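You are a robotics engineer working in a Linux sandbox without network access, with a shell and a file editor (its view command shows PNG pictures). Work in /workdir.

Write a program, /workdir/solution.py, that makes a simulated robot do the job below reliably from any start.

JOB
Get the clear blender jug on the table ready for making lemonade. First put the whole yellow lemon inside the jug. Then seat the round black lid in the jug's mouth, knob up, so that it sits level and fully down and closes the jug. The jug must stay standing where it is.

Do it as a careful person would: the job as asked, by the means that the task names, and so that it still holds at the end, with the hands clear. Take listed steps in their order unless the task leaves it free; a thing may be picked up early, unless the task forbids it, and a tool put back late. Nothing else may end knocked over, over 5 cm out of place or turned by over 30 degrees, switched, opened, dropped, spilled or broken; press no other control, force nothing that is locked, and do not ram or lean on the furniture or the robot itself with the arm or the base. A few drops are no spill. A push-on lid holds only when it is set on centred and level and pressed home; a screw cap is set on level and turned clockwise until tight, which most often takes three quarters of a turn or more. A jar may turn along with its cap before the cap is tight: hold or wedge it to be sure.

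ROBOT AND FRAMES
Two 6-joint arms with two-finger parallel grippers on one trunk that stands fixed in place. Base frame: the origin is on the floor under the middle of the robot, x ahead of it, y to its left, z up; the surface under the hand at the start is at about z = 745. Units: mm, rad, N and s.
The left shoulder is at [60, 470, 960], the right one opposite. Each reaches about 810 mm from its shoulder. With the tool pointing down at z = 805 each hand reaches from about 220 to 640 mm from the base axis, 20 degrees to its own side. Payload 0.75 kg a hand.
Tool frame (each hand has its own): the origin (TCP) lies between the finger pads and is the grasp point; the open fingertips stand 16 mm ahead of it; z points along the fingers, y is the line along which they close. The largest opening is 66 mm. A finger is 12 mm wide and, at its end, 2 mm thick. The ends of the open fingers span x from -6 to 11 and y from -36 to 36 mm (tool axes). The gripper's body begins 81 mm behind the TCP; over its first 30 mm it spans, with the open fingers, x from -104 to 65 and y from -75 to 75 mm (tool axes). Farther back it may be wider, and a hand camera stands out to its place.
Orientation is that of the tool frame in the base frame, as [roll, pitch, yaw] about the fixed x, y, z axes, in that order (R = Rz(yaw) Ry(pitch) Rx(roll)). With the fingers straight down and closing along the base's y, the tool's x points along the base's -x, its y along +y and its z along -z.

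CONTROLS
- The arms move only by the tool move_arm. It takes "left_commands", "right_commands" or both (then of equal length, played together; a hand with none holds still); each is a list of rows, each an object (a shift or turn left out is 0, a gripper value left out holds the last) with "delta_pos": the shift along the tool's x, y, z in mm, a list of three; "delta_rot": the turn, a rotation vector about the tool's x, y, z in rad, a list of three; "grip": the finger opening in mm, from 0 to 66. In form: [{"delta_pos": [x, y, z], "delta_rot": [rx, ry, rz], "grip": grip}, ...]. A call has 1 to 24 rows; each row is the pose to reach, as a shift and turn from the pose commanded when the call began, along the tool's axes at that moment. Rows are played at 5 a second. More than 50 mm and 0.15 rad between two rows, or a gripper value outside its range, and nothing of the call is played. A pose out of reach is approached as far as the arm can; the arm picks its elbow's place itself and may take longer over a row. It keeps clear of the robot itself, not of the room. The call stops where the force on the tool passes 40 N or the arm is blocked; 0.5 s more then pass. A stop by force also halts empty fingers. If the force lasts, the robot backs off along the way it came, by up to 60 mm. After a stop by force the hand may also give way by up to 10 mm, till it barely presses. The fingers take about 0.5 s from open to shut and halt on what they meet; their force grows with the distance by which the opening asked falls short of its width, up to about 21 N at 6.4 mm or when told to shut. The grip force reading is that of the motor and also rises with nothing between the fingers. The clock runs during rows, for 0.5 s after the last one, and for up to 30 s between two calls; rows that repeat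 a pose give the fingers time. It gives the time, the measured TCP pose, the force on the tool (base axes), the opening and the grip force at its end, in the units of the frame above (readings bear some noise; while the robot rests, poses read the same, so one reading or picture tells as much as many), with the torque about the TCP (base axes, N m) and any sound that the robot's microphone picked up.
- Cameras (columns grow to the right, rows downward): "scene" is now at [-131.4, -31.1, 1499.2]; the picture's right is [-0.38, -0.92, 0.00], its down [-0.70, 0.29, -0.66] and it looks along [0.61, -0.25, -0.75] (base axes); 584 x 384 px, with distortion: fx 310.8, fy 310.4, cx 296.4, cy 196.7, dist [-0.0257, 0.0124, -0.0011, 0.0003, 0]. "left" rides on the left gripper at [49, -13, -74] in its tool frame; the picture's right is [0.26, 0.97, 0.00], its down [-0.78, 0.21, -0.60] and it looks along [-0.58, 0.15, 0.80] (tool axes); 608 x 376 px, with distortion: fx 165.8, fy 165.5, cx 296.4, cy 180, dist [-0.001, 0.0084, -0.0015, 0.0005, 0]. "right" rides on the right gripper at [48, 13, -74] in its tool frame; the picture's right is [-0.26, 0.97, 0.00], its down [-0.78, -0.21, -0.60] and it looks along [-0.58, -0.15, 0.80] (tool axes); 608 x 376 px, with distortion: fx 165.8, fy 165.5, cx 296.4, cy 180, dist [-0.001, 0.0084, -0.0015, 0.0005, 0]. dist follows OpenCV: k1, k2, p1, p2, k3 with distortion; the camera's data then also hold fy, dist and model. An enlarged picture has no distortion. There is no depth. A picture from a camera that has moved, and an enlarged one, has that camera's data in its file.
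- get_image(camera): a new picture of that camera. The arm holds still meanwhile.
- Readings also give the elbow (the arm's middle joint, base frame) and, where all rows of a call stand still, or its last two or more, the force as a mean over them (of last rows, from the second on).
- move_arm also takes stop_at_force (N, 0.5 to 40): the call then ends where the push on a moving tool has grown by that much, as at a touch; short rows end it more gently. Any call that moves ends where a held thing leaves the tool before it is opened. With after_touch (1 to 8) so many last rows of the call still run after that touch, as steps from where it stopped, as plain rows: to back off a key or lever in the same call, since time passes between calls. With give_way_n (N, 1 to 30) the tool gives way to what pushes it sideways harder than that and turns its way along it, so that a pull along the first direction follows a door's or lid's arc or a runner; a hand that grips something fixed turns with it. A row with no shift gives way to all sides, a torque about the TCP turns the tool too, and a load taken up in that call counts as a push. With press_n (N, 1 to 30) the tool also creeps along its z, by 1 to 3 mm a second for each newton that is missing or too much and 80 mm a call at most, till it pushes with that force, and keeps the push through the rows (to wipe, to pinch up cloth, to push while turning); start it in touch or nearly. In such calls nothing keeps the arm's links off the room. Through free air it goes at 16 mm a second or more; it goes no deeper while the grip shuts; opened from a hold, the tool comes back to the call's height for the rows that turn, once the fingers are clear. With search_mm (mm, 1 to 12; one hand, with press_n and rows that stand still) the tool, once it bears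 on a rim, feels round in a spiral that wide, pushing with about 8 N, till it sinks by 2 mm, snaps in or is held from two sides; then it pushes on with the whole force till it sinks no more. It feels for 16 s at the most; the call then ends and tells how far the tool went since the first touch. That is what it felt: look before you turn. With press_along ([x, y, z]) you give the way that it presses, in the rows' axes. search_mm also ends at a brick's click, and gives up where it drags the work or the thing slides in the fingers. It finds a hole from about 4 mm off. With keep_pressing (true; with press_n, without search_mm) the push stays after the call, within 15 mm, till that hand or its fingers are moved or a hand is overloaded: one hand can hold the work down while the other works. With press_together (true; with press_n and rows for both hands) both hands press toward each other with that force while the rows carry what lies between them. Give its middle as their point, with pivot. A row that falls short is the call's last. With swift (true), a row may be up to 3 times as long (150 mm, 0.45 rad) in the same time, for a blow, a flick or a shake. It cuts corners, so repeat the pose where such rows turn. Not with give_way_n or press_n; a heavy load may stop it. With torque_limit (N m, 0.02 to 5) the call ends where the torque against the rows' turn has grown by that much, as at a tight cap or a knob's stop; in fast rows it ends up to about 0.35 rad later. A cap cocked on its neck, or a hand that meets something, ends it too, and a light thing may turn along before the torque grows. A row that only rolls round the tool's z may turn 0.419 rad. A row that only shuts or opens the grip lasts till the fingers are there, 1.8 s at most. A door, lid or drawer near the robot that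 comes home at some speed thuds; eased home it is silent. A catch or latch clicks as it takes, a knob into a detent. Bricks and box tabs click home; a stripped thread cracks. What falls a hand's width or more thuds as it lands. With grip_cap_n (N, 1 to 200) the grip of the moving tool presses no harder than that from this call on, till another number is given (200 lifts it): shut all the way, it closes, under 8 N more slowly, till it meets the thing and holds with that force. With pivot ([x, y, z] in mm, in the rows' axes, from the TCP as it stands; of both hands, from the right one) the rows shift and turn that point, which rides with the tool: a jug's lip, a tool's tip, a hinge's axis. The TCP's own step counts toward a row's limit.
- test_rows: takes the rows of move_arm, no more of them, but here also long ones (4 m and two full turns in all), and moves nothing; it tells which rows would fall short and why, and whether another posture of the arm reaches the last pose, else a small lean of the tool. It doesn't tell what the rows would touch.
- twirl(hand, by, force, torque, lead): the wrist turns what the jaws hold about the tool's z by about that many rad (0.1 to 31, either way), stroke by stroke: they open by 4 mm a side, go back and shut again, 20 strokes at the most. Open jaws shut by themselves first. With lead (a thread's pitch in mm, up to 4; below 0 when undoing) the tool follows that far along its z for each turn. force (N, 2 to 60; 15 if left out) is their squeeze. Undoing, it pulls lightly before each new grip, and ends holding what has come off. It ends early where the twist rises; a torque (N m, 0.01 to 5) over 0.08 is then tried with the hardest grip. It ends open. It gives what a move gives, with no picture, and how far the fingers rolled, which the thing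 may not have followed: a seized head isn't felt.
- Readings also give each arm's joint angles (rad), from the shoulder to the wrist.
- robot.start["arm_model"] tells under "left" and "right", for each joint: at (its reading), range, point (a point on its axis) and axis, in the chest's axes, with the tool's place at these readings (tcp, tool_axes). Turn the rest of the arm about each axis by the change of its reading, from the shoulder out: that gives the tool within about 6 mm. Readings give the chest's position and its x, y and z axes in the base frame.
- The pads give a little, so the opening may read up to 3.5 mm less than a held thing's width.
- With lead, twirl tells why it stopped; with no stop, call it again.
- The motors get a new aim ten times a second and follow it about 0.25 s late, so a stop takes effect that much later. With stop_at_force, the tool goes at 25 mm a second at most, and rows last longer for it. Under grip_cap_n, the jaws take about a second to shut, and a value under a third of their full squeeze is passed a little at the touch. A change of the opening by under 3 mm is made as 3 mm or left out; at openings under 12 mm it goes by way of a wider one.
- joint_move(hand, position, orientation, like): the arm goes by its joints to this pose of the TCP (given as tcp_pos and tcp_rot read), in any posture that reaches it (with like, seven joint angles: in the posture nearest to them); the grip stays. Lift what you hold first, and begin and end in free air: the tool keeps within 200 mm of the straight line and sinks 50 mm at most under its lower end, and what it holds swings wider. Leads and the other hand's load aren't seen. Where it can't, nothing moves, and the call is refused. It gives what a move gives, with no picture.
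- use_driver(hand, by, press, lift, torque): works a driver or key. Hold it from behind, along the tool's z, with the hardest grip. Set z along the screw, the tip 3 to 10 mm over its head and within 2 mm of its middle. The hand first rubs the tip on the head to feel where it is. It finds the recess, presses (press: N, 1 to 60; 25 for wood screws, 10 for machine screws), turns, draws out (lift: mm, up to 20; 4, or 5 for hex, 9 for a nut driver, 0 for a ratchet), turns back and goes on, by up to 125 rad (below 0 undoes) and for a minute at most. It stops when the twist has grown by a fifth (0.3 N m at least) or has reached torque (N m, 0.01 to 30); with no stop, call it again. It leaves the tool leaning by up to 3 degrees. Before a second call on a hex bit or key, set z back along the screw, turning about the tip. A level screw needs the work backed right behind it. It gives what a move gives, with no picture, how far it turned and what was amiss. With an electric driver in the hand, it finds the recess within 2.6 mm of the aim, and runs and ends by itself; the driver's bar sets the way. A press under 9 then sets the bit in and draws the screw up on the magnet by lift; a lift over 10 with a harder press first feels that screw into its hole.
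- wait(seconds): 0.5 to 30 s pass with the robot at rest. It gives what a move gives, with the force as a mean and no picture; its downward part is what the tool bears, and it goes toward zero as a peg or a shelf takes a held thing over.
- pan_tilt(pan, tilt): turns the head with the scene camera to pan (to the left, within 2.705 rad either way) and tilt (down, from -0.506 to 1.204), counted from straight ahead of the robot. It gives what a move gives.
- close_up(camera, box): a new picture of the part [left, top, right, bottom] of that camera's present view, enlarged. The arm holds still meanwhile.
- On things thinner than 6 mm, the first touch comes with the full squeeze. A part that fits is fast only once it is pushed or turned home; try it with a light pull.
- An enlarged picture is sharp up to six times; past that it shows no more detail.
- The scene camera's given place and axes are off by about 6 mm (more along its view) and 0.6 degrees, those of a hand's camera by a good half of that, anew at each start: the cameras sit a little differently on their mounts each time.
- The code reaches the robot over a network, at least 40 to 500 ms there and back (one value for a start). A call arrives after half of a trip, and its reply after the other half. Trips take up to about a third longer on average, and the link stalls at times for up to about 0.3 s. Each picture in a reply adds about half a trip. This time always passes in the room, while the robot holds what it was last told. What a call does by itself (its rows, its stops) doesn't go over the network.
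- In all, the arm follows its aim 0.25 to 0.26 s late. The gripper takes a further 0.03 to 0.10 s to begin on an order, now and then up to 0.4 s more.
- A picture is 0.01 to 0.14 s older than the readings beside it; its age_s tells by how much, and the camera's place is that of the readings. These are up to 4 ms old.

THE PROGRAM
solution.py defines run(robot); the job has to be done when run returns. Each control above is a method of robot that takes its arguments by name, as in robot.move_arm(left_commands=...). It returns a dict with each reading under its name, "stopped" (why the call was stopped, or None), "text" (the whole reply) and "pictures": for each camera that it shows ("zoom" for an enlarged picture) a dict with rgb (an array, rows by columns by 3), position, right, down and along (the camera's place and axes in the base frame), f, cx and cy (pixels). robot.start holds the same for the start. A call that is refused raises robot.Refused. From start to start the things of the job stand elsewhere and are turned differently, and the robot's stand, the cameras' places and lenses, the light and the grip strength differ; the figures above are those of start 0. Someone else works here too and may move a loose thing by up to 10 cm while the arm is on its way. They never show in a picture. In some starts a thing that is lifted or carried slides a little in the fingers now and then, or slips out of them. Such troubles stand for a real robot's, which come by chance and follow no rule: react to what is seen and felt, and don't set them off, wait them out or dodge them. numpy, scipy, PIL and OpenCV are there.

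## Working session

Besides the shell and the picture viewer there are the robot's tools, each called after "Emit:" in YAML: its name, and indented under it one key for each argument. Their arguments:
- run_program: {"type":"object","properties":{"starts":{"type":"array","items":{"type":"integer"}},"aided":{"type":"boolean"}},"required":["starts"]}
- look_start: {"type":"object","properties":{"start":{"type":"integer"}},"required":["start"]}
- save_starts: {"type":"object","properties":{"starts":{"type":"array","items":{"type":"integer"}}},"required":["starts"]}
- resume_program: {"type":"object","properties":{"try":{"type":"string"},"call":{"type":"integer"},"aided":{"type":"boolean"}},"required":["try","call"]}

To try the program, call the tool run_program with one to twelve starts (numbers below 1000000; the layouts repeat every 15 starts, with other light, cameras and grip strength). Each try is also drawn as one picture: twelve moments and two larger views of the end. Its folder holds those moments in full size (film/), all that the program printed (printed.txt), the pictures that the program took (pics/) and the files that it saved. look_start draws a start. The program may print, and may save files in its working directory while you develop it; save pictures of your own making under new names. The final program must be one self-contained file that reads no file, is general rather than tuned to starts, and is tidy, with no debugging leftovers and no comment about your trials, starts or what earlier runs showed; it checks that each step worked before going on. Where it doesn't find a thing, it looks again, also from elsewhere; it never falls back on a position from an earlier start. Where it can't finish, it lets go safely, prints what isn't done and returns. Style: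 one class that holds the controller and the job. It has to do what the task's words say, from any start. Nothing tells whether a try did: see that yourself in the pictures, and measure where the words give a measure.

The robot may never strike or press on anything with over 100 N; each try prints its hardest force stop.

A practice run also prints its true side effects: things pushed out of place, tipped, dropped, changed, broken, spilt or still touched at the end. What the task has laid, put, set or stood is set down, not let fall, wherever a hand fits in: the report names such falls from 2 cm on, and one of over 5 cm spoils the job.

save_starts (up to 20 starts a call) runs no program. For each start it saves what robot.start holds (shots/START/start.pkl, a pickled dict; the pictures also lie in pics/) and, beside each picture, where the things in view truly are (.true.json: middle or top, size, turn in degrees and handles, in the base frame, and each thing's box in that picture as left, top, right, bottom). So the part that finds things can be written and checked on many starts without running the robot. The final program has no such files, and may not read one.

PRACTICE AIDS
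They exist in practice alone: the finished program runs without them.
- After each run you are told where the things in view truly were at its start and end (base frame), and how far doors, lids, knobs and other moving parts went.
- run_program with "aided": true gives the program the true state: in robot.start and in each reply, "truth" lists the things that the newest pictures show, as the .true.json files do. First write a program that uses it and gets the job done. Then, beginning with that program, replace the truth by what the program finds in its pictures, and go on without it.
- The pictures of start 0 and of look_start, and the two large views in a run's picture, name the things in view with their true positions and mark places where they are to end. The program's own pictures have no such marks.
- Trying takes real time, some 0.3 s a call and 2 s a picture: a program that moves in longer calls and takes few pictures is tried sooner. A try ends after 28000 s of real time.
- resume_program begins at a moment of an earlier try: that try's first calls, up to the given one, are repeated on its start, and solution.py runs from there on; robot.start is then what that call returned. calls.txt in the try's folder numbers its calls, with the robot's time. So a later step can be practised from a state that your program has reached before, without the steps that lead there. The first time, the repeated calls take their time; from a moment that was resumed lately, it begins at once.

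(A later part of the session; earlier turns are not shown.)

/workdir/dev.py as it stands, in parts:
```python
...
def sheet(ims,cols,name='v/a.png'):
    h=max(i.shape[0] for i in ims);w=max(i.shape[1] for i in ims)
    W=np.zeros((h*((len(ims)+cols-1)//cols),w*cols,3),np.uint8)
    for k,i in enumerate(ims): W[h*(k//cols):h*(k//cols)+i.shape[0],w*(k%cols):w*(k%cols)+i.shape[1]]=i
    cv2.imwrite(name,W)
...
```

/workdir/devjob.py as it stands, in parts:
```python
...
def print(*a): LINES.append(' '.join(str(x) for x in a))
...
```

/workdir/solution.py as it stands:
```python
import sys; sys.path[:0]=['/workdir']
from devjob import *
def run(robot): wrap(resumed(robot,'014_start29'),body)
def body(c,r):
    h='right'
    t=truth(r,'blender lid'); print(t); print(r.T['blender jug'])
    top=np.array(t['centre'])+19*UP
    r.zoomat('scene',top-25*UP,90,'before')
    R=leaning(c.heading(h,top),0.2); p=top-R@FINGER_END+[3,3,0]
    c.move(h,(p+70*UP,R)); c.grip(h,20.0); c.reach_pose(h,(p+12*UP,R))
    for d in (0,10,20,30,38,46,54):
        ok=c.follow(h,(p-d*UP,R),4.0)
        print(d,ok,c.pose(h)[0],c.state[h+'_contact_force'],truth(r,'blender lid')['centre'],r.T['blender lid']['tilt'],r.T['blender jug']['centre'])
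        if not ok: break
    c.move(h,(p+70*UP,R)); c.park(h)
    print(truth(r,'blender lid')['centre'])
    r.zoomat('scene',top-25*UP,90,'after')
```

View /workdir/v/a.png

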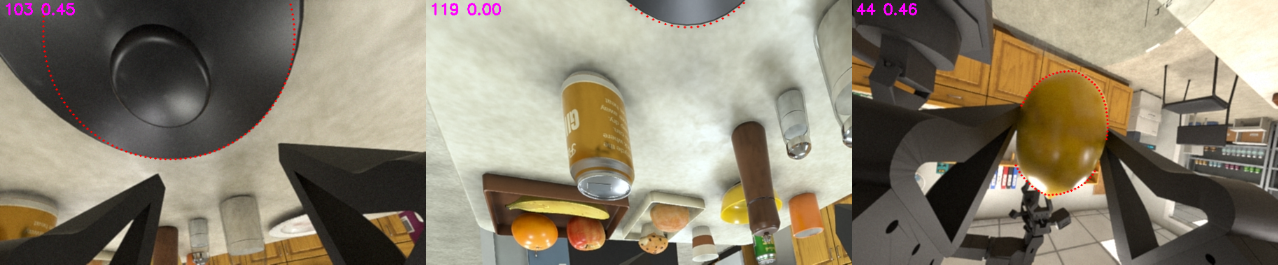

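```bash
cd /workdir && cp src/job.py solution.py && python3 - <<'E'
import ast,re
s=open('solution.py').read(); t=ast.parse(s)
names=[n.name for n in ast.walk(t) if isinstance(n,ast.FunctionDef)]+[x.id for n in t.body if isinstance(n,ast.Assign) for y in n.targets for x in ast.walk(y) if isinstance(x,ast.Name)]
print('unused',[n for n in names if len(re.findall(r'\b'+n+r'\b',s))<2])
print('attrs',[a for a in set(re.findall(r'self\.(\w+)',s)) if len(re.findall(r'\b'+a+r'\b',s))<2])
print(max(map(len,s.split('\n'))),len(s.split('\n')), re.findall(r'open\(|truth|pickle|import \w+',s))
E
grep -n "#" solution.py | cut -c1-150; sed -n '/# The lemon/,$p' solution.py
```

```text
unused ['__init__']
attrs []
125 972 ['import contextlib', 'import cv2', 'import numpy', 'import Rotation']
27:# Bodies of revolution, as rows of (radius, height over the thing's origin).
28:# The origins: the lemon's middle, the level of the lid's upper edge, the middle of the jug's mouth.
41:# The right hand's open fingertips as its camera sees them (the left are mirrored), in the tool frame.
45:# Spheres (x, y, z, radius) that enclose the open hand, in the tool frame.
340:        self.eye_error = np.zeros(3)  # how far the head camera's given place is off
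341:        self.head_error = np.zeros(3)  # where the head camera sees a point, less where the arm reads it
342:        self.picked_at = {}  # the pose in which a hand took what it holds
343:        self.hold = None  # the middle and axis of the held thing in the tool frame
345:    # Kinematics
393:    # Motion
471:    # Planning
581:    # Seeing
718:    # Grasping by sight
810:    # The lemon
859:    # The lid
    # The lemon

    def choose_lemon_grasp(self, centre, axis):
        """The hand and its grasp: square to the lemon's axis where a hand can get at it so, or else a little askew."""
        for askew in (np.eye(3), turn(0.45 * UP), turn(-0.45 * UP)):
            plan = self.plan_lemon(centre, askew @ axis)
            if plan is not None:
                hand, rot = plan
                return hand, lambda c, a: self.lemon_grasp(c, askew @ a, rot[:, 2], rot[:, 1])
        raise RuntimeError("no hand can take the lemon where it lies")

    def pick_lemon(self, hand, centre, axis, grasp):
        return (self.home_in(hand, centre, axis, grasp, lemon_guesses, self.measure_lemon, axis_known=False)
                and self.close_on(hand, LEMON_SQUEEZE) and self.withdraw(hand) and self.holds(hand))

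    def lower_lemon(self, hand):
        """Centre the lemon over the mouth and open the hand inside it; at the rim if the centring isn't confirmed."""
        _, rot, depth = self.plan_release(hand)
        if not self.move(hand, self.above(hand, *self.holding_at(self.mouth, rot))):
            return False
        pos, turned = self.pose(hand)
        seen = self.measure_lemon(self.picture(hand), pos + turned @ self.hold[0], turned @ self.hold[1])
        if seen is not None:
            self.hold = turned.T @ (seen[0] - pos) * [1, 0, 1], turned.T @ seen[1]
        for height in (60, 50, 45):
            if not self.reach_pose(hand, self.holding_at(self.mouth + height * UP, rot), 3.0) or not self.holds(hand):
                return False
            seen = self.see_held(hand, self.measure_lemon)
            if seen is not None and np.hypot(*(seen[0] - self.mouth)[:2]) < 3.5:
                break
        else:
            depth = min(depth, -5)
        if not all(self.reach_pose(hand, self.holding_at(self.mouth + height * UP, rot), 3.0) for height in (25, -depth)):
            return False
        self.grip(hand, OPEN)
        return True

    def put_lemon_in(self):
        for _ in range(ATTEMPTS):
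            self.find_jug()
            if self.lemon_in_jug():
                return
            centre, axis = self.find("lemon", lemon_guesses, self.measure_lemon)
            hand, grasp = self.choose_lemon_grasp(centre, axis)
            if self.pick_lemon(hand, centre, axis, grasp):
                self.lower_lemon(hand)
            self.let_go(hand)
        raise RuntimeError("the lemon could not be brought into the jug")

    # The lid

    def pick_lid(self, hand, centre, axis, rot):
        lift = 70 if centre[2] < TABLE + 100 else 0
        return (self.home_in(hand, centre, axis, lambda c, a: self.lid_grasp(c, a, rot),
                             lid_guesses, self.measure_lid, axis_known=True)
                and self.close_on(hand, FULL_SQUEEZE) and self.withdraw(hand, lift) and self.holds(hand))

    def draw_lid_nearer(self, centre):
        """Slide a lid whose knob is out of reach over the table, with the shut fingertips on its near side."""
        hand = min(HANDS, key=lambda side: np.linalg.norm(centre - self.shoulder[side]))
        distance, heading = np.hypot(*(centre - self.shoulder[hand])[:2]), self.heading(hand, centre)
        rot = leaning(heading, np.interp(distance, (735, 775), (0.66, 0.75)))
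        offset = 9 * UP - np.interp(distance, (750, 785), (42, 54)) * level(heading) - rot @ FINGER_END
        if not 700 < distance < 810 or self.gap(self.spheres(hand, centre + offset - 70 * level(heading), rot)) < 10:
            raise RuntimeError("no hand can take the lid where it lies")
        if self.home_in(hand, centre, UP, lambda c, _: (c + offset, rot), lid_guesses, self.measure_lid, axis_known=True):
            self.grip(hand, 0.0)
            pos, rot = self.pose(hand)
            pos, upright = pos - 15 * UP, turn(0.25 * level(heading + np.pi / 2)) @ rot
            end = pos + (rot - upright) @ FINGER_END - (distance - 675) * level(heading)
            self.move(hand, (pos, rot), (end, upright), (end + 30 * UP, upright), step=5.0)
        self.let_go(hand)

    def seat(self):
        return self.mouth + LID_SEAT * self.jug_axis

    def is_seated(self, centre, axis):
        off = centre - self.seat()
        return angle_between(axis, self.jug_axis) < 0.04 and np.hypot(*off[:2]) < 7 and off[2] < 5

    def centre_lid(self, hand, target):
        """Bring the lid level to the target, looking after each move. False if the lid is lost or the arm stops."""
        for _ in range(6):
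            seen = self.see_held(hand, self.measure_lid)
            if seen is None:
                return False
            off, slant = seen[0] - target, angle_between(seen[1], self.jug_axis)
            if np.hypot(*off[:2]) < 1.2 and abs(off[2]) < 4 and slant < 0.03:
                break
            rot = (turn(np.cross(seen[1], self.jug_axis)) if slant > 0.02 else np.eye(3)) @ self.pose(hand)[1]
            clearance = 12 if np.hypot(*off[:2]) > 4 or slant > 0.05 else 0
            if not self.reach_pose(hand, self.holding_at(target + clearance * UP, rot), 1.0):
                return False
        return True

    def sink(self, hand, start, depths):
        """Lower the tool straight down from the pose start, to one depth after the other."""
        return self.move(hand, *[(start[0] - depth * UP, start[1]) for depth in depths], step=4.0)

    def seat_lid(self, hand, rot):
        """Carry the lid over the jug, lower it in, press it down and let go. A lid that catches on the rim
        slants away from that side, which tells how to correct the aim."""
        aim = self.seat() + HOVER * UP
        if not self.move(hand, self.above(hand, *self.holding_at(aim, rot))):
            return False
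        for _ in range(5):
            if not self.centre_lid(hand, aim):
                return False
            start = self.holding_at(aim, self.pose(hand)[1])
            self.sink(hand, start, (4, 8, 13, HOVER - 2, HOVER + 3))
            seen = self.see_held(hand, self.measure_lid)
            if seen is not None and angle_between(seen[1], self.jug_axis) < 0.04:
                self.sink(hand, start, (HOVER + 10,))
                seen = self.see_held(hand, self.measure_lid)
            if not self.holds(hand):
                return False
            if seen is not None and self.is_seated(*seen):
                self.play(hand, [self.pose(hand)] * 2)
                self.grip(hand, OPEN)
                return self.withdraw(hand, 25)
            if seen is not None:
                aim = aim + 3.0 * unit((seen[1] - self.jug_axis) * [1, 1, 0])
            self.sink(hand, start, (-12,))
        return False

    def close_jug(self):
        for _ in range(ATTEMPTS):
            for hand in HANDS:
                self.park(hand)
            lid = self.measure_lid(self.head_picture(self.jug_view), self.seat(), self.jug_axis, 35.0)
            if lid is not None and self.is_seated(*lid):
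                return
            if lid is None:
                self.put_lemon_in()
                lid = self.find("lid", lid_guesses, self.measure_lid)
            centre, axis = lid[0], lid[1] if angle_between(lid[1], UP) > 0.07 else UP
            plan = self.plan_lid(centre, axis)
            if plan is None:
                self.draw_lid_nearer(centre)
                continue
            hand, at_lid, over_jug = plan
            if self.pick_lid(hand, centre, axis, at_lid):
                self.seat_lid(hand, over_jug)
            self.let_go(hand)
        raise RuntimeError("the lid could not be seated")

    def run(self):
        steps = [("put the lemon into the jug", self.put_lemon_in), ("seat the lid", self.close_jug)]
        try:
            while steps:
                steps[0][1]()
                steps.pop(0)
            print("Done: the lemon is in the jug and the lid is seated.")
        except (RuntimeError, ValueError, cv2.error, self.robot.Refused) as trouble:
            print(f"Not done: {' and '.join(name for name, _ in steps)} ({trouble}).")
            for hand in HANDS:
                with contextlib.suppress(self.robot.Refused):
                    self.let_go(hand)


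def run(robot):
    LemonadeJob(robot).run()
```

Emit:
run_program:
  starts: [101,102,103,104,105,106,107,108,109,110,111,112]

```text
start 101: the program ran to its end; ended at 156 s after 145 calls; force stops 0; side effects: none; picture: runs/016_start101/film.png
truly, at the start (base frame, mm): lemon middle [366.0, 43.0, 773.0], turned 119.0 degrees; blender jug middle [370.0, -115.0, 848.0], turned -169.0 degrees; blender lid middle [602.0, -99.0, 764.0], turned -43.0 degrees; label maker print key middle [338.0, 215.0, 774.0], slid to -0.0 (shut 0.0, open 2.0); label maker l key middle [382.0, 205.0, 774.0], slid to -0.0 (shut 0.0, open 2.0); label maker m key middle [362.0, 225.0, 774.0], slid to -0.0 (shut 0.0, open 2.0); label maker p key middle [402.0, 195.0, 774.0], slid to -0.0 (shut 0.0, open 2.0); label maker k key middle [382.0, 225.0, 774.0], slid to -0.0 (shut 0.0, open 2.0); label maker o key middle [402.0, 215.0, 774.0], slid to -0.0 (shut 0.0, open 2.0); label maker n key middle [362.0, 245.0, 774.0], slid to -0.0 (shut 0.0, open 2.0); label maker j key middle [382.0, 245.0, 774.0], slid to -0.0 (shut 0.0, open 2.0); label maker i key middle [402.0, 235.0, 774.0], slid to -0.0 (shut 0.0, open 2.0); label maker b key middle [362.0, 265.0, 774.0], slid to -0.0 (shut 0.0, open 2.0); label maker h key middle [382.0, 265.0, 774.0], slid to -0.0 (shut 0.0, open 2.0); label maker space key middle [338.0, 285.0, 774.0], slid to -0.0 (shut 0.0, open 2.0); label maker u key middle [402.0, 255.0, 774.0], slid to -0.0 (shut 0.0, open 2.0)
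truly, at the end (base frame, mm): lemon middle [394.0, -88.0, 804.0], turned 12.0 degrees; blender jug middle [371.0, -115.0, 848.0], turned -169.0 degrees; blender lid middle [394.0, -107.0, 957.0], turned -59.0 degrees; empty cherry can middle [430.0, 450.0, 806.0], turned -40.0 degrees; label maker clear key middle [338.0, 355.0, 774.0], slid to -0.0 (shut 0.0, open 2.0); label maker a key middle [382.0, 365.0, 774.0], slid to -0.0 (shut 0.0, open 2.0); label maker q key middle [402.0, 375.0, 774.0], slid to -0.0 (shut 0.0, open 2.0); label maker z key middle [362.0, 345.0, 774.0], slid to -0.0 (shut 0.0, open 2.0); label maker s key middle [382.0, 345.0, 774.0], slid to -0.0 (shut 0.0, open 2.0); label maker w key middle [402.0, 355.0, 774.0], slid to -0.0 (shut 0.0, open 2.0); label maker x key middle [362.0, 325.0, 774.0], slid to -0.0 (shut 0.0, open 2.0); label maker e key middle [402.0, 335.0, 774.0], slid to -0.0 (shut 0.0, open 2.0); label maker d key middle [382.0, 325.0, 774.0], slid to -0.0 (shut 0.0, open 2.0); label maker c key middle [362.0, 305.0, 774.0], slid to -0.0 (shut 0.0, open 2.0); label maker r key middle [402.0, 315.0, 774.0], slid to -0.0 (shut 0.0, open 2.0); label maker f key middle [382.0, 305.0, 774.0], slid to -0.0 (shut 0.0, open 2.0)
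truly, parts that move: label maker print key slides from 0 (shut) to 2 (open) mm: -0 at the start, -0 to -0 on the way, -0 at the end; label maker l key slides from 0 (shut) to 2 (open) mm: -0 at the start, -0 to -0 on the way, -0 at the end; label maker m key slides from 0 (shut) to 2 (open) mm: -0 at the start, -0 to -0 on the way, -0 at the end; label maker p key slides from 0 (shut) to 2 (open) mm: -0 at the start, -0 to -0 on the way, -0 at the end; label maker k key slides from 0 (shut) to 2 (open) mm: -0 at the start, -0 to -0 on the way, -0 at the end; label maker o key slides from 0 (shut) to 2 (open) mm: -0 at the start, -0 to -0 on the way, -0 at the end; label maker n key slides from 0 (shut) to 2 (open) mm: -0 at the start, -0 to -0 on the way, -0 at the end; label maker j key slides from 0 (shut) to 2 (open) mm: -0 at the start, -0 to -0 on the way, -0 at the end
Done: the lemon is in the jug and the lid is seated.

start 102: the program ran to its end; ended at 200 s after 188 calls; force stops 0; side effects: none; picture: runs/016_start102/film.png
truly, at the start (base frame, mm): lemon middle [532.0, 117.0, 773.0], turned 65.0 degrees; blender jug middle [341.0, -24.0, 848.0], turned 44.0 degrees; blender lid middle [648.0, -183.0, 764.0], turned 20.0 degrees
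truly, at the end (base frame, mm): lemon middle [345.0, -56.0, 803.0], turned 74.0 degrees; blender jug middle [341.0, -24.0, 848.0], turned 44.0 degrees; blender lid middle [322.0, -39.0, 957.0], turned 51.0 degrees
truly, parts that move: label maker print key slides from 0 (shut) to 2 (open) mm: -0 at the start, -0 to -0 on the way, -0 at the end; label maker p key slides from 0 (shut) to 2 (open) mm: -0 at the start, -0 to -0 on the way, -0 at the end; label maker l key slides from 0 (shut) to 2 (open) mm: -0 at the start, -0 to -0 on the way, -0 at the end; label maker m key slides from 0 (shut) to 2 (open) mm: -0 at the start, -0 to -0 on the way, -0 at the end; label maker o key slides from 0 (shut) to 2 (open) mm: -0 at the start, -0 to -0 on the way, -0 at the end; label maker k key slides from 0 (shut) to 2 (open) mm: -0 at the start, -0 to -0 on the way, -0 at the end; label maker n key slides from 0 (shut) to 2 (open) mm: -0 at the start, -0 to -0 on the way, -0 at the end; label maker i key slides from 0 (shut) to 2 (open) mm: -0 at the start, -0 to -0 on the way, -0 at the end
Done: the lemon is in the jug and the lid is seated.

start 103: the program ran to its end; ended at 151 s after 139 calls; force stops 0; side effects: none; picture: runs/016_start103/film.png
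truly, at the start (base frame, mm): lemon middle [368.0, -12.0, 773.0], turned 46.0 degrees; blender jug middle [373.0, -171.0, 848.0], turned -15.0 degrees; blender lid middle [658.0, -159.0, 764.0], turned 82.0 degrees; empty cherry can middle [430.0, 450.0, 806.0], turned -40.0 degrees; label maker clear key middle [338.0, 355.0, 774.0], slid to -0.0 (shut 0.0, open 2.0); label maker a key middle [382.0, 365.0, 774.0], slid to -0.0 (shut 0.0, open 2.0); label maker q key middle [402.0, 375.0, 774.0], slid to -0.0 (shut 0.0, open 2.0); label maker z key middle [362.0, 345.0, 774.0], slid to -0.0 (shut 0.0, open 2.0); label maker s key middle [382.0, 345.0, 774.0], slid to -0.0 (shut 0.0, open 2.0); label maker w key middle [402.0, 355.0, 774.0], slid to -0.0 (shut 0.0, open 2.0); label maker x key middle [362.0, 325.0, 774.0], slid to -0.0 (shut 0.0, open 2.0); label maker d key middle [382.0, 325.0, 774.0], slid to -0.0 (shut 0.0, open 2.0); label maker e key middle [402.0, 335.0, 774.0], slid to -0.0 (shut 0.0, open 2.0); label maker c key middle [362.0, 305.0, 774.0], slid to -0.0 (shut 0.0, open 2.0); label maker f key middle [382.0, 305.0, 774.0], slid to -0.0 (shut 0.0, open 2.0); label maker r key middle [402.0, 315.0, 774.0], slid to -0.0 (shut 0.0, open 2.0)
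truly, at the end (base frame, mm): lemon middle [356.0, -191.0, 802.0], turned 32.0 degrees; blender jug middle [373.0, -171.0, 848.0], turned -15.0 degrees; blender lid middle [349.0, -161.0, 957.0], turned 93.0 degrees; empty cherry can middle [430.0, 450.0, 806.0], turned -40.0 degrees; label maker clear key middle [338.0, 355.0, 774.0], slid to -0.0 (shut 0.0, open 2.0); label maker a key middle [382.0, 365.0, 774.0], slid to -0.0 (shut 0.0, open 2.0); label maker q key middle [402.0, 375.0, 774.0], slid to -0.0 (shut 0.0, open 2.0); label maker z key middle [362.0, 345.0, 774.0], slid to -0.0 (shut 0.0, open 2.0); label maker s key middle [382.0, 345.0, 774.0], slid to -0.0 (shut 0.0, open 2.0); label maker w key middle [402.0, 355.0, 774.0], slid to -0.0 (shut 0.0, open 2.0); label maker x key middle [362.0, 325.0, 774.0], slid to -0.0 (shut 0.0, open 2.0); label maker e key middle [402.0, 335.0, 774.0], slid to -0.0 (shut 0.0, open 2.0); label maker d key middle [382.0, 325.0, 774.0], slid to -0.0 (shut 0.0, open 2.0); label maker c key middle [362.0, 305.0, 774.0], slid to -0.0 (shut 0.0, open 2.0); label maker r key middle [402.0, 315.0, 774.0], slid to -0.0 (shut 0.0, open 2.0); label maker f key middle [382.0, 305.0, 774.0], slid to -0.0 (shut 0.0, open 2.0)
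truly, parts that move: label maker clear key slides from 0 (shut) to 2 (open) mm: -0 at the start, -0 to -0 on the way, -0 at the end; label maker a key slides from 0 (shut) to 2 (open) mm: -0 at the start, -0 to -0 on the way, -0 at the end; label maker q key slides from 0 (shut) to 2 (open) mm: -0 at the start, -0 to -0 on the way, -0 at the end; label maker z key slides from 0 (shut) to 2 (open) mm: -0 at the start, -0 to -0 on the way, -0 at the end; label maker s key slides from 0 (shut) to 2 (open) mm: -0 at the start, -0 to -0 on the way, -0 at the end; label maker w key slides from 0 (shut) to 2 (open) mm: -0 at the start, -0 to -0 on the way, -0 at the end; label maker x key slides from 0 (shut) to 2 (open) mm: -0 at the start, -0 to -0 on the way, -0 at the end; label maker d key slides from 0 (shut) to 2 (open) mm: -0 at the start, -0 to -0 on the way, -0 at the end
Done: the lemon is in the jug and the lid is seated.

start 104: the program ran to its end; ended at 381 s after 274 calls; force stops 0; side effects: none; picture: runs/016_start104/film.png
truly, at the start (base frame, mm): lemon middle [577.0, 55.0, 773.0], turned 66.0 degrees; blender jug middle [368.0, -55.0, 848.0], turned 121.0 degrees; blender lid middle [613.0, -235.0, 764.0], turned -81.0 degrees
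truly, at the end (base frame, mm): lemon middle [403.0, -84.0, 802.0], turned -111.0 degrees; blender jug middle [368.0, -55.0, 848.0], turned 121.0 degrees; blender lid middle [379.0, -76.0, 957.0], turned -49.0 degrees
truly, parts that move: label maker p key slides from 0 (shut) to 2 (open) mm: -0 at the start, -0 to -0 on the way, -0 at the end; label maker l key slides from 0 (shut) to 2 (open) mm: -0 at the start, -0 to -0 on the way, -0 at the end; label maker o key slides from 0 (shut) to 2 (open) mm: -0 at the start, -0 to -0 on the way, -0 at the end; label maker print key slides from 0 (shut) to 2 (open) mm: -0 at the start, -0 to -0 on the way, -0 at the end; label maker k key slides from 0 (shut) to 2 (open) mm: -0 at the start, -0 to -0 on the way, -0 at the end; label maker m key slides from 0 (shut) to 2 (open) mm: -0 at the start, -0 to -0 on the way, -0 at the end; label maker i key slides from 0 (shut) to 2 (open) mm: -0 at the start, -0 to -0 on the way, -0 at the end; label maker j key slides from 0 (shut) to 2 (open) mm: -0 at the start, -0 to -0 on the way, -0 at the end
Done: the lemon is in the jug and the lid is seated.

start 105: the program ran to its end; ended at 157 s after 139 calls; force stops 0; side effects: none; picture: runs/016_start105/film.png
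truly, at the start (base frame, mm): lemon middle [261.0, -7.0, 773.0], turned -161.0 degrees; blender jug middle [263.0, -168.0, 848.0], turned 92.0 degrees; blender lid middle [544.0, -64.0, 764.0], turned -47.0 degrees; empty cherry can middle [380.0, 400.0, 806.0], turned -40.0 degrees; label maker q key middle [352.0, 325.0, 774.0], slid to -0.0 (shut 0.0, open 2.0); label maker a key middle [332.0, 315.0, 774.0], slid to -0.0 (shut 0.0, open 2.0); label maker clear key middle [288.0, 305.0, 774.0], slid to -0.0 (shut 0.0, open 2.0); label maker w key middle [352.0, 305.0, 774.0], slid to -0.0 (shut 0.0, open 2.0); label maker z key middle [312.0, 295.0, 774.0], slid to -0.0 (shut 0.0, open 2.0); label maker s key middle [332.0, 295.0, 774.0], slid to -0.0 (shut 0.0, open 2.0); label maker e key middle [352.0, 285.0, 774.0], slid to -0.0 (shut 0.0, open 2.0); label maker x key middle [312.0, 275.0, 774.0], slid to -0.0 (shut 0.0, open 2.0); label maker d key middle [332.0, 275.0, 774.0], slid to -0.0 (shut 0.0, open 2.0); label maker r key middle [352.0, 265.0, 774.0], slid to -0.0 (shut 0.0, open 2.0); label maker c key middle [312.0, 255.0, 774.0], slid to -0.0 (shut 0.0, open 2.0); label maker f key middle [332.0, 255.0, 774.0], slid to -0.0 (shut 0.0, open 2.0)
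truly, at the end (base frame, mm): lemon middle [245.0, -211.0, 811.0], turned 74.0 degrees; blender jug middle [263.0, -168.0, 848.0], turned 92.0 degrees; blender lid middle [264.0, -190.0, 957.0], turned -32.0 degrees; empty cherry can middle [380.0, 400.0, 806.0], turned -40.0 degrees; label maker q key middle [352.0, 325.0, 774.0], slid to -0.0 (shut 0.0, open 2.0); label maker a key middle [332.0, 315.0, 774.0], slid to -0.0 (shut 0.0, open 2.0); label maker w key middle [352.0, 305.0, 774.0], slid to -0.0 (shut 0.0, open 2.0); label maker clear key middle [288.0, 305.0, 774.0], slid to -0.0 (shut 0.0, open 2.0); label maker s key middle [332.0, 295.0, 774.0], slid to -0.0 (shut 0.0, open 2.0); label maker z key middle [312.0, 295.0, 774.0], slid to -0.0 (shut 0.0, open 2.0); label maker e key middle [352.0, 285.0, 774.0], slid to -0.0 (shut 0.0, open 2.0); label maker d key middle [332.0, 275.0, 774.0], slid to -0.0 (shut 0.0, open 2.0); label maker x key middle [312.0, 275.0, 774.0], slid to -0.0 (shut 0.0, open 2.0); label maker r key middle [352.0, 265.0, 774.0], slid to -0.0 (shut 0.0, open 2.0); label maker f key middle [332.0, 255.0, 774.0], slid to -0.0 (shut 0.0, open 2.0); label maker c key middle [312.0, 255.0, 774.0], slid to -0.0 (shut 0.0, open 2.0)
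truly, parts that move: label maker q key slides from 0 (shut) to 2 (open) mm: -0 at the start, -0 to -0 on the way, -0 at the end; label maker a key slides from 0 (shut) to 2 (open) mm: -0 at the start, -0 to -0 on the way, -0 at the end; label maker clear key slides from 0 (shut) to 2 (open) mm: -0 at the start, -0 to -0 on the way, -0 at the end; label maker w key slides from 0 (shut) to 2 (open) mm: -0 at the start, -0 to -0 on the way, -0 at the end; label maker z key slides from 0 (shut) to 2 (open) mm: -0 at the start, -0 to -0 on the way, -0 at the end; label maker s key slides from 0 (shut) to 2 (open) mm: -0 at the start, -0 to -0 on the way, -0 at the end; label maker e key slides from 0 (shut) to 2 (open) mm: -0 at the start, -0 to -0 on the way, -0 at the end; label maker x key slides from 0 (shut) to 2 (open) mm: -0 at the start, -0 to -0 on the way, -0 at the end
Done: the lemon is in the jug and the lid is seated.

start 106: the program ran to its end; ended at 143 s after 140 calls; force stops 0; side effects: none; picture: runs/016_start106/film.png
truly, at the start (base frame, mm): lemon middle [266.0, -18.0, 773.0], turned -42.0 degrees; blender jug middle [287.0, -195.0, 848.0], turned -177.0 degrees; blender lid middle [542.0, -58.0, 764.0], turned -41.0 degrees; empty cherry can middle [380.0, 400.0, 806.0], turned -40.0 degrees; label maker q key middle [352.0, 325.0, 774.0], slid to -0.0 (shut 0.0, open 2.0); label maker a key middle [332.0, 315.0, 774.0], slid to -0.0 (shut 0.0, open 2.0); label maker clear key middle [288.0, 305.0, 774.0], slid to -0.0 (shut 0.0, open 2.0); label maker w key middle [352.0, 305.0, 774.0], slid to -0.0 (shut 0.0, open 2.0); label maker z key middle [312.0, 295.0, 774.0], slid to -0.0 (shut 0.0, open 2.0);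 label maker s key middle [332.0, 295.0, 774.0], slid to -0.0 (shut 0.0, open 2.0); label maker e key middle [352.0, 285.0, 774.0], slid to -0.0 (shut 0.0, open 2.0); label maker x key middle [312.0, 275.0, 774.0], slid to -0.0 (shut 0.0, open 2.0); label maker d key middle [332.0, 275.0, 774.0], slid to -0.0 (shut 0.0, open 2.0)
truly, at the end (base frame, mm): lemon middle [322.0, -217.0, 802.0], turned -174.0 degrees; blender jug middle [287.0, -195.0, 848.0], turned -177.0 degrees; blender lid middle [312.0, -191.0, 957.0], turned -45.0 degrees; empty cherry can middle [380.0, 400.0, 806.0], turned -40.0 degrees; label maker q key middle [352.0, 325.0, 774.0], slid to -0.0 (shut 0.0, open 2.0); label maker a key middle [332.0, 315.0, 774.0], slid to -0.0 (shut 0.0, open 2.0); label maker w key middle [352.0, 305.0, 774.0], slid to -0.0 (shut 0.0, open 2.0); label maker clear key middle [288.0, 305.0, 774.0], slid to -0.0 (shut 0.0, open 2.0); label maker s key middle [332.0, 295.0, 774.0], slid to -0.0 (shut 0.0, open 2.0); label maker z key middle [312.0, 295.0, 774.0], slid to -0.0 (shut 0.0, open 2.0); label maker e key middle [352.0, 285.0, 774.0], slid to -0.0 (shut 0.0, open 2.0); label maker d key middle [332.0, 275.0, 774.0], slid to -0.0 (shut 0.0, open 2.0); label maker x key middle [312.0, 275.0, 774.0], slid to -0.0 (shut 0.0, open 2.0); label maker r key middle [352.0, 265.0, 774.0], slid to -0.0 (shut 0.0, open 2.0); label maker f key middle [332.0, 255.0, 774.0], slid to -0.0 (shut 0.0, open 2.0); label maker c key middle [312.0, 255.0, 774.0], slid to -0.0 (shut 0.0, open 2.0)
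truly, parts that move: label maker q key slides from 0 (shut) to 2 (open) mm: -0 at the start, -0 to -0 on the way, -0 at the end; label maker a key slides from 0 (shut) to 2 (open) mm: -0 at the start, -0 to -0 on the way, -0 at the end; label maker clear key slides from 0 (shut) to 2 (open) mm: -0 at the start, -0 to -0 on the way, -0 at the end; label maker w key slides from 0 (shut) to 2 (open) mm: -0 at the start, -0 to -0 on the way, -0 at the end; label maker z key slides from 0 (shut) to 2 (open) mm: -0 at the start, -0 to -0 on the way, -0 at the end; label maker s key slides from 0 (shut) to 2 (open) mm: -0 at the start, -0 to -0 on the way, -0 at the end; label maker e key slides from 0 (shut) to 2 (open) mm: -0 at the start, -0 to -0 on the way, -0 at the end; label maker x key slides from 0 (shut) to 2 (open) mm: -0 at the start, -0 to -0 on the way, -0 at the end
Done: the lemon is in the jug and the lid is seated.

start 107: the program ran to its end; ended at 145 s after 141 calls; force stops 0; side effects: none; picture: runs/016_start107/film.png
truly, at the start (base frame, mm): lemon middle [484.0, 148.0, 773.0], turned 91.0 degrees; blender jug middle [331.0, -71.0, 848.0], turned -148.0 degrees; blender lid middle [584.0, -157.0, 764.0], turned -89.0 degrees
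truly, at the end (base frame, mm): lemon middle [328.0, -71.0, 803.0], turned 105.0 degrees; blender jug middle [331.0, -71.0, 848.0], turned -148.0 degrees; blender lid middle [351.0, -57.0, 957.0], turned -66.0 degrees
truly, parts that move: label maker print key slides from 0 (shut) to 2 (open) mm: -0 at the start, -0 to -0 on the way, -0 at the end; label maker l key slides from 0 (shut) to 2 (open) mm: -0 at the start, -0 to -0 on the way, -0 at the end; label maker p key slides from 0 (shut) to 2 (open) mm: -0 at the start, -0 to -0 on the way, -0 at the end; label maker m key slides from 0 (shut) to 2 (open) mm: -0 at the start, -0 to -0 on the way, -0 at the end; label maker k key slides from 0 (shut) to 2 (open) mm: -0 at the start, -0 to -0 on the way, -0 at the end; label maker o key slides from 0 (shut) to 2 (open) mm: -0 at the start, -0 to -0 on the way, -0 at the end; label maker n key slides from 0 (shut) to 2 (open) mm: -0 at the start, -0 to -0 on the way, -0 at the end; label maker j key slides from 0 (shut) to 2 (open) mm: -0 at the start, -0 to -0 on the way, -0 at the end
Done: the lemon is in the jug and the lid is seated.

start 108: the program ran to its end; ended at 177 s after 141 calls; force stops 0; side effects: none; picture: runs/016_start108/film.png
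truly, at the start (base frame, mm): lemon middle [410.0, 17.0, 773.0], turned -175.0 degrees; blender jug middle [293.0, -174.0, 848.0], turned 70.0 degrees; blender lid middle [582.0, -181.0, 764.0], turned 141.0 degrees; empty cherry can middle [380.0, 400.0, 806.0], turned -40.0 degrees; label maker q key middle [352.0, 325.0, 774.0], slid to -0.0 (shut 0.0, open 2.0); label maker a key middle [332.0, 315.0, 774.0], slid to -0.0 (shut 0.0, open 2.0); label maker w key middle [352.0, 305.0, 774.0], slid to -0.0 (shut 0.0, open 2.0); label maker s key middle [332.0, 295.0, 774.0], slid to -0.0 (shut 0.0, open 2.0); label maker e key middle [352.0, 285.0, 774.0], slid to -0.0 (shut 0.0, open 2.0); label maker z key middle [312.0, 295.0, 774.0], slid to -0.0 (shut 0.0, open 2.0); label maker clear key middle [288.0, 305.0, 774.0], slid to -0.0 (shut 0.0, open 2.0); label maker d key middle [332.0, 275.0, 774.0], slid to -0.0 (shut 0.0, open 2.0); label maker r key middle [352.0, 265.0, 774.0], slid to -0.0 (shut 0.0, open 2.0); label maker x key middle [312.0, 275.0, 774.0], slid to -0.0 (shut 0.0, open 2.0); label maker f key middle [332.0, 255.0, 774.0], slid to -0.0 (shut 0.0, open 2.0); label maker t key middle [352.0, 245.0, 774.0], slid to -0.0 (shut 0.0, open 2.0)
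truly, at the end (base frame, mm): lemon middle [295.0, -222.0, 802.0], turned -170.0 degrees; blender jug middle [293.0, -174.0, 848.0], turned 70.0 degrees; blender lid middle [285.0, -196.0, 957.0], turned 163.0 degrees; empty cherry can middle [380.0, 400.0, 806.0], turned -40.0 degrees; label maker q key middle [352.0, 325.0, 774.0], slid to -0.0 (shut 0.0, open 2.0); label maker a key middle [332.0, 315.0, 774.0], slid to -0.0 (shut 0.0, open 2.0); label maker w key middle [352.0, 305.0, 774.0], slid to -0.0 (shut 0.0, open 2.0); label maker clear key middle [288.0, 305.0, 774.0], slid to -0.0 (shut 0.0, open 2.0); label maker s key middle [332.0, 295.0, 774.0], slid to -0.0 (shut 0.0, open 2.0); label maker z key middle [312.0, 295.0, 774.0], slid to -0.0 (shut 0.0, open 2.0); label maker e key middle [352.0, 285.0, 774.0], slid to -0.0 (shut 0.0, open 2.0); label maker d key middle [332.0, 275.0, 774.0], slid to -0.0 (shut 0.0, open 2.0); label maker x key middle [312.0, 275.0, 774.0], slid to -0.0 (shut 0.0, open 2.0); label maker r key middle [352.0, 265.0, 774.0], slid to -0.0 (shut 0.0, open 2.0); label maker f key middle [332.0, 255.0, 774.0], slid to -0.0 (shut 0.0, open 2.0); label maker c key middle [312.0, 255.0, 774.0], slid to -0.0 (shut 0.0, open 2.0)
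truly, parts that move: label maker q key slides from 0 (shut) to 2 (open) mm: -0 at the start, -0 to -0 on the way, -0 at the end; label maker a key slides from 0 (shut) to 2 (open) mm: -0 at the start, -0 to -0 on the way, -0 at the end; label maker w key slides from 0 (shut) to 2 (open) mm: -0 at the start, -0 to -0 on the way, -0 at the end; label maker s key slides from 0 (shut) to 2 (open) mm: -0 at the start, -0 to -0 on the way, -0 at the end; label maker e key slides from 0 (shut) to 2 (open) mm: -0 at the start, -0 to -0 on the way, -0 at the end; label maker z key slides from 0 (shut) to 2 (open) mm: -0 at the start, -0 to -0 on the way, -0 at the end; label maker clear key slides from 0 (shut) to 2 (open) mm: -0 at the start, -0 to -0 on the way, -0 at the end; label maker d key slides from 0 (shut) to 2 (open) mm: -0 at the start, -0 to -0 on the way, -0 at the end
Done: the lemon is in the jug and the lid is seated.

start 109: the program ran to its end; ended at 150 s after 143 calls; force stops 0; side effects: none; picture: runs/016_start109/film.png
truly, at the start (base frame, mm): lemon middle [304.0, 70.0, 773.0], turned 144.0 degrees; blender jug middle [359.0, -132.0, 848.0], turned -81.0 degrees; blender lid middle [562.0, -172.0, 764.0], turned -102.0 degrees; empty cherry can middle [430.0, 450.0, 806.0], turned -40.0 degrees; label maker clear key middle [338.0, 355.0, 774.0], slid to -0.0 (shut 0.0, open 2.0); label maker a key middle [382.0, 365.0, 774.0], slid to -0.0 (shut 0.0, open 2.0); label maker z key middle [362.0, 345.0, 774.0], slid to -0.0 (shut 0.0, open 2.0); label maker q key middle [402.0, 375.0, 774.0], slid to -0.0 (shut 0.0, open 2.0); label maker s key middle [382.0, 345.0, 774.0], slid to -0.0 (shut 0.0, open 2.0);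 label maker w key middle [402.0, 355.0, 774.0], slid to -0.0 (shut 0.0, open 2.0); label maker x key middle [362.0, 325.0, 774.0], slid to -0.0 (shut 0.0, open 2.0); label maker d key middle [382.0, 325.0, 774.0], slid to -0.0 (shut 0.0, open 2.0); label maker e key middle [402.0, 335.0, 774.0], slid to -0.0 (shut 0.0, open 2.0); label maker c key middle [362.0, 305.0, 774.0], slid to -0.0 (shut 0.0, open 2.0); label maker f key middle [382.0, 305.0, 774.0], slid to -0.0 (shut 0.0, open 2.0); label maker r key middle [402.0, 315.0, 774.0], slid to -0.0 (shut 0.0, open 2.0)
truly, at the end (base frame, mm): lemon middle [369.0, -129.0, 802.0], turned 49.0 degrees; blender jug middle [359.0, -132.0, 848.0], turned -81.0 degrees; blender lid middle [353.0, -106.0, 957.0], turned -84.0 degrees; empty cherry can middle [430.0, 450.0, 806.0], turned -40.0 degrees; label maker clear key middle [338.0, 355.0, 774.0], slid to -0.0 (shut 0.0, open 2.0); label maker a key middle [382.0, 365.0, 774.0], slid to -0.0 (shut 0.0, open 2.0); label maker q key middle [402.0, 375.0, 774.0], slid to -0.0 (shut 0.0, open 2.0); label maker z key middle [362.0, 345.0, 774.0], slid to -0.0 (shut 0.0, open 2.0); label maker s key middle [382.0, 345.0, 774.0], slid to -0.0 (shut 0.0, open 2.0); label maker w key middle [402.0, 355.0, 774.0], slid to -0.0 (shut 0.0, open 2.0); label maker x key middle [362.0, 325.0, 774.0], slid to -0.0 (shut 0.0, open 2.0); label maker d key middle [382.0, 325.0, 774.0], slid to -0.0 (shut 0.0, open 2.0); label maker e key middle [402.0, 335.0, 774.0], slid to -0.0 (shut 0.0, open 2.0); label maker c key middle [362.0, 305.0, 774.0], slid to -0.0 (shut 0.0, open 2.0); label maker r key middle [402.0, 315.0, 774.0], slid to -0.0 (shut 0.0, open 2.0); label maker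 f key middle [382.0, 305.0, 774.0], slid to -0.0 (shut 0.0, open 2.0)
truly, parts that move: label maker clear key slides from 0 (shut) to 2 (open) mm: -0 at the start, -0 to -0 on the way, -0 at the end; label maker a key slides from 0 (shut) to 2 (open) mm: -0 at the start, -0 to -0 on the way, -0 at the end; label maker z key slides from 0 (shut) to 2 (open) mm: -0 at the start, -0 to -0 on the way, -0 at the end; label maker q key slides from 0 (shut) to 2 (open) mm: -0 at the start, -0 to -0 on the way, -0 at the end; label maker s key slides from 0 (shut) to 2 (open) mm: -0 at the start, -0 to -0 on the way, -0 at the end; label maker w key slides from 0 (shut) to 2 (open) mm: -0 at the start, -0 to -0 on the way, -0 at the end; label maker x key slides from 0 (shut) to 2 (open) mm: -0 at the start, -0 to -0 on the way, -0 at the end; label maker d key slides from 0 (shut) to 2 (open) mm: -0 at the start, -0 to -0 on the way, -0 at the end
Done: the lemon is in the jug and the lid is seated.

start 110: the program ran to its end; ended at 192 s after 178 calls; force stops 0; side effects: none; picture: runs/016_start110/film.png
truly, at the start (base frame, mm): lemon middle [357.0, 100.0, 773.0], turned -106.0 degrees; blender jug middle [330.0, -135.0, 848.0], turned -80.0 degrees; blender lid middle [625.0, -67.0, 764.0], turned -15.0 degrees; label maker print key middle [338.0, 215.0, 774.0], slid to -0.0 (shut 0.0, open 2.0); label maker l key middle [382.0, 205.0, 774.0], slid to -0.0 (shut 0.0, open 2.0); label maker m key middle [362.0, 225.0, 774.0], slid to -0.0 (shut 0.0, open 2.0); label maker p key middle [402.0, 195.0, 774.0], slid to -0.0 (shut 0.0, open 2.0); label maker k key middle [382.0, 225.0, 774.0], slid to -0.0 (shut 0.0, open 2.0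); label maker o key middle [402.0, 215.0, 774.0], slid to -0.0 (shut 0.0, open 2.0); label maker n key middle [362.0, 245.0, 774.0], slid to -0.0 (shut 0.0, open 2.0); label maker j key middle [382.0, 245.0, 774.0], slid to -0.0 (shut 0.0, open 2.0); label maker i key middle [402.0, 235.0, 774.0], slid to -0.0 (shut 0.0, open 2.0); label maker b key middle [362.0, 265.0, 774.0], slid to -0.0 (shut 0.0, open 2.0); label maker h key middle [382.0, 265.0, 774.0], slid to -0.0 (shut 0.0, open 2.0); label maker u key middle [402.0, 255.0, 774.0], slid to -0.0 (shut 0.0, open 2.0); label maker space key middle [338.0, 285.0, 774.0], slid to -0.0 (shut 0.0, open 2.0)
truly, at the end (base frame, mm): lemon middle [303.0, -117.0, 804.0], turned 106.0 degrees; blender jug middle [330.0, -135.0, 848.0], turned -80.0 degrees; blender lid middle [325.0, -111.0, 957.0], turned -33.0 degrees; empty cherry can middle [430.0, 450.0, 806.0], turned -40.0 degrees; label maker clear key middle [338.0, 355.0, 774.0], slid to -0.0 (shut 0.0, open 2.0); label maker space key middle [338.0, 285.0, 774.0], slid to -0.0 (shut 0.0, open 2.0); label maker y key middle [402.0, 275.0, 774.0], slid to -0.0 (shut 0.0, open 2.0); label maker h key middle [382.0, 265.0, 774.0], slid to -0.0 (shut 0.0, open 2.0); label maker middle [388.0, 285.0, 776.0], turned -90.0 degrees; label maker n key middle [362.0, 245.0, 774.0], slid to -0.0 (shut 0.0, open 2.0); label maker u key middle [402.0, 255.0, 774.0], slid to -0.0 (shut 0.0, open 2.0); label maker j key middle [382.0, 245.0, 774.0], slid to -0.0 (shut 0.0, open 2.0); label maker i key middle [402.0, 235.0, 774.0], slid to -0.0 (shut 0.0, open 2.0); label maker print key middle [338.0, 215.0, 774.0], slid to -0.0 (shut 0.0, open 2.0)
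truly, parts that move: label maker print key slides from 0 (shut) to 2 (open) mm: -0 at the start, -0 to -0 on the way, -0 at the end; label maker l key slides from 0 (shut) to 2 (open) mm: -0 at the start, -0 to -0 on the way, -0 at the end; label maker m key slides from 0 (shut) to 2 (open) mm: -0 at the start, -0 to -0 on the way, -0 at the end; label maker p key slides from 0 (shut) to 2 (open) mm: -0 at the start, -0 to -0 on the way, -0 at the end; label maker k key slides from 0 (shut) to 2 (open) mm: -0 at the start, -0 to -0 on the way, -0 at the end; label maker o key slides from 0 (shut) to 2 (open) mm: -0 at the start, -0 to -0 on the way, -0 at the end; label maker n key slides from 0 (shut) to 2 (open) mm: -0 at the start, -0 to -0 on the way, -0 at the end; label maker j key slides from 0 (shut) to 2 (open) mm: -0 at the start, -0 to -0 on the way, -0 at the end
Done: the lemon is in the jug and the lid is seated.

start 111: the program ran to its end; ended at 178 s after 147 calls; force stops 0; side effects: none; picture: runs/016_start111/film.png
truly, at the start (base frame, mm): lemon middle [318.0, 13.0, 773.0], turned 10.0 degrees; blender jug middle [361.0, -139.0, 848.0], turned -163.0 degrees; blender lid middle [693.0, -185.0, 764.0], turned -16.0 degrees; empty cherry can middle [430.0, 450.0, 806.0], turned -40.0 degrees; label maker clear key middle [338.0, 355.0, 774.0], slid to -0.0 (shut 0.0, open 2.0); label maker a key middle [382.0, 365.0, 774.0], slid to -0.0 (shut 0.0, open 2.0); label maker q key middle [402.0, 375.0, 774.0], slid to -0.0 (shut 0.0, open 2.0); label maker z key middle [362.0, 345.0, 774.0], slid to -0.0 (shut 0.0, open 2.0); label maker s key middle [382.0, 345.0, 774.0], slid to -0.0 (shut 0.0, open 2.0); label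 maker w key middle [402.0, 355.0, 774.0], slid to -0.0 (shut 0.0, open 2.0); label maker x key middle [362.0, 325.0, 774.0], slid to -0.0 (shut 0.0, open 2.0); label maker d key middle [382.0, 325.0, 774.0], slid to -0.0 (shut 0.0, open 2.0); label maker e key middle [402.0, 335.0, 774.0], slid to -0.0 (shut 0.0, open 2.0); label maker c key middle [362.0, 305.0, 774.0], slid to -0.0 (shut 0.0, open 2.0); label maker f key middle [382.0, 305.0, 774.0], slid to -0.0 (shut 0.0, open 2.0); label maker r key middle [402.0, 315.0, 774.0], slid to -0.0 (shut 0.0, open 2.0)
truly, at the end (base frame, mm): lemon middle [396.0, -157.0, 802.0], turned 40.0 degrees; blender jug middle [361.0, -139.0, 848.0], turned -163.0 degrees; blender lid middle [385.0, -130.0, 957.0], turned 4.0 degrees; empty cherry can middle [430.0, 450.0, 806.0], turned -40.0 degrees; label maker clear key middle [338.0, 355.0, 774.0], slid to -0.0 (shut 0.0, open 2.0); label maker a key middle [382.0, 365.0, 774.0], slid to -0.0 (shut 0.0, open 2.0); label maker q key middle [402.0, 375.0, 774.0], slid to -0.0 (shut 0.0, open 2.0); label maker z key middle [362.0, 345.0, 774.0], slid to -0.0 (shut 0.0, open 2.0); label maker s key middle [382.0, 345.0, 774.0], slid to -0.0 (shut 0.0, open 2.0); label maker w key middle [402.0, 355.0, 774.0], slid to -0.0 (shut 0.0, open 2.0); label maker x key middle [362.0, 325.0, 774.0], slid to -0.0 (shut 0.0, open 2.0); label maker d key middle [382.0, 325.0, 774.0], slid to -0.0 (shut 0.0, open 2.0); label maker e key middle [402.0, 335.0, 774.0], slid to -0.0 (shut 0.0, open 2.0); label maker c key middle [362.0, 305.0, 774.0], slid to -0.0 (shut 0.0, open 2.0); label maker r key middle [402.0, 315.0, 774.0], slid to -0.0 (shut 0.0, open 2.0); label maker f key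 middle [382.0, 305.0, 774.0], slid to -0.0 (shut 0.0, open 2.0)
truly, parts that move: label maker clear key slides from 0 (shut) to 2 (open) mm: -0 at the start, -0 to -0 on the way, -0 at the end; label maker a key slides from 0 (shut) to 2 (open) mm: -0 at the start, -0 to -0 on the way, -0 at the end; label maker q key slides from 0 (shut) to 2 (open) mm: -0 at the start, -0 to -0 on the way, -0 at the end; label maker z key slides from 0 (shut) to 2 (open) mm: -0 at the start, -0 to -0 on the way, -0 at the end; label maker s key slides from 0 (shut) to 2 (open) mm: -0 at the start, -0 to -0 on the way, -0 at the end; label maker w key slides from 0 (shut) to 2 (open) mm: -0 at the start, -0 to -0 on the way, -0 at the end; label maker x key slides from 0 (shut) to 2 (open) mm: -0 at the start, -0 to -0 on the way, -0 at the end; label maker d key slides from 0 (shut) to 2 (open) mm: -0 at the start, -0 to -0 on the way, -0 at the end
Done: the lemon is in the jug and the lid is seated.

start 112: the program ran to its end; ended at 243 s after 222 calls; force stops 0; side effects: none; picture: runs/016_start112/film.png
truly, at the start (base frame, mm): lemon middle [420.0, 0.0, 773.0], turned 168.0 degrees; blender jug middle [285.0, -156.0, 848.0], turned 93.0 degrees; blender lid middle [671.0, -189.0, 764.0], turned 86.0 degrees; empty cherry can middle [380.0, 400.0, 806.0], turned -40.0 degrees; label maker q key middle [352.0, 325.0, 774.0], slid to -0.0 (shut 0.0, open 2.0); label maker a key middle [332.0, 315.0, 774.0], slid to -0.0 (shut 0.0, open 2.0); label maker clear key middle [288.0, 305.0, 774.0], slid to -0.0 (shut 0.0, open 2.0); label maker w key middle [352.0, 305.0, 774.0], slid to -0.0 (shut 0.0, open 2.0); label maker z key middle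 [312.0, 295.0, 774.0], slid to -0.0 (shut 0.0, open 2.0); label maker s key middle [332.0, 295.0, 774.0], slid to -0.0 (shut 0.0, open 2.0); label maker e key middle [352.0, 285.0, 774.0], slid to -0.0 (shut 0.0, open 2.0); label maker x key middle [312.0, 275.0, 774.0], slid to -0.0 (shut 0.0, open 2.0); label maker d key middle [332.0, 275.0, 774.0], slid to -0.0 (shut 0.0, open 2.0); label maker r key middle [352.0, 265.0, 774.0], slid to -0.0 (shut 0.0, open 2.0); label maker c key middle [312.0, 255.0, 774.0], slid to -0.0 (shut 0.0, open 2.0); label maker f key middle [332.0, 255.0, 774.0], slid to -0.0 (shut 0.0, open 2.0)
truly, at the end (base frame, mm): lemon middle [297.0, -206.0, 802.0], turned 39.0 degrees; blender jug middle [285.0, -156.0, 848.0], turned 93.0 degrees; blender lid middle [286.0, -179.0, 957.0], turned 113.0 degrees; empty cherry can middle [380.0, 400.0, 806.0], turned -40.0 degrees; label maker q key middle [352.0, 325.0, 774.0], slid to -0.0 (shut 0.0, open 2.0); label maker a key middle [332.0, 315.0, 774.0], slid to -0.0 (shut 0.0, open 2.0); label maker w key middle [352.0, 305.0, 774.0], slid to -0.0 (shut 0.0, open 2.0); label maker clear key middle [288.0, 305.0, 774.0], slid to -0.0 (shut 0.0, open 2.0); label maker s key middle [332.0, 295.0, 774.0], slid to -0.0 (shut 0.0, open 2.0); label maker z key middle [312.0, 295.0, 774.0], slid to -0.0 (shut 0.0, open 2.0); label maker e key middle [352.0, 285.0, 774.0], slid to -0.0 (shut 0.0, open 2.0); label maker d key middle [332.0, 275.0, 774.0], slid to -0.0 (shut 0.0, open 2.0); label maker x key middle [312.0, 275.0, 774.0], slid to -0.0 (shut 0.0, open 2.0); label maker r key middle [352.0, 265.0, 774.0], slid to -0.0 (shut 0.0, open 2.0); label maker f key middle [332.0, 255.0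, 774.0], slid to -0.0 (shut 0.0, open 2.0); label maker c key middle [312.0, 255.0, 774.0], slid to -0.0 (shut 0.0, open 2.0)
truly, parts that move: label maker q key slides from 0 (shut) to 2 (open) mm: -0 at the start, -0 to -0 on the way, -0 at the end; label maker a key slides from 0 (shut) to 2 (open) mm: -0 at the start, -0 to -0 on the way, -0 at the end; label maker clear key slides from 0 (shut) to 2 (open) mm: -0 at the start, -0 to -0 on the way, -0 at the end; label maker w key slides from 0 (shut) to 2 (open) mm: -0 at the start, -0 to -0 on the way, -0 at the end; label maker z key slides from 0 (shut) to 2 (open) mm: -0 at the start, -0 to -0 on the way, -0 at the end; label maker s key slides from 0 (shut) to 2 (open) mm: -0 at the start, -0 to -0 on the way, -0 at the end; label maker e key slides from 0 (shut) to 2 (open) mm: -0 at the start, -0 to -0 on the way, -0 at the end; label maker x key slides from 0 (shut) to 2 (open) mm: -0 at the start, -0 to -0 on the way, -0 at the end
Done: the lemon is in the jug and the lid is seated.
```

```bash
cd /workdir && ls runs/016_start104 runs/016_start104/film; head -c 600 runs/016_start104/printed.txt; grep -v "s \(move_arm\|get_image\|close_up\|pan_tilt\)$" runs/016_start10[24]/calls.txt | head; ls runs/016_start104/pics | wc -l; python3 - <<'E'
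import cv2,glob,numpy as np
from dev import sheet
ims=[]
for s in range(101,113):
    f=sorted(glob.glob(f'runs/016_start{s}/pics/*zoom*.png'))[-1]
    im=cv2.resize(cv2.imread(f),(292,192),interpolation=cv2.INTER_AREA); cv2.putText(im,str(s),(4,18),0,.6,(0,0,255),2); ims.append(im)
sheet(ims,4)
E
```

```text
runs/016_start104:
calls.txt
film
film.png
pics
printed.txt
solution.py

runs/016_start104/film:
00_0s.png
01_31s.png
02_67s.png
03_103s.png
04_137s.png
05_173s.png
06_224s.png
07_269s.png
08_288s.png
09_336s.png
10_357s.png
11_381s.png
Done: the lemon is in the jug and the lid is seated.
262
```

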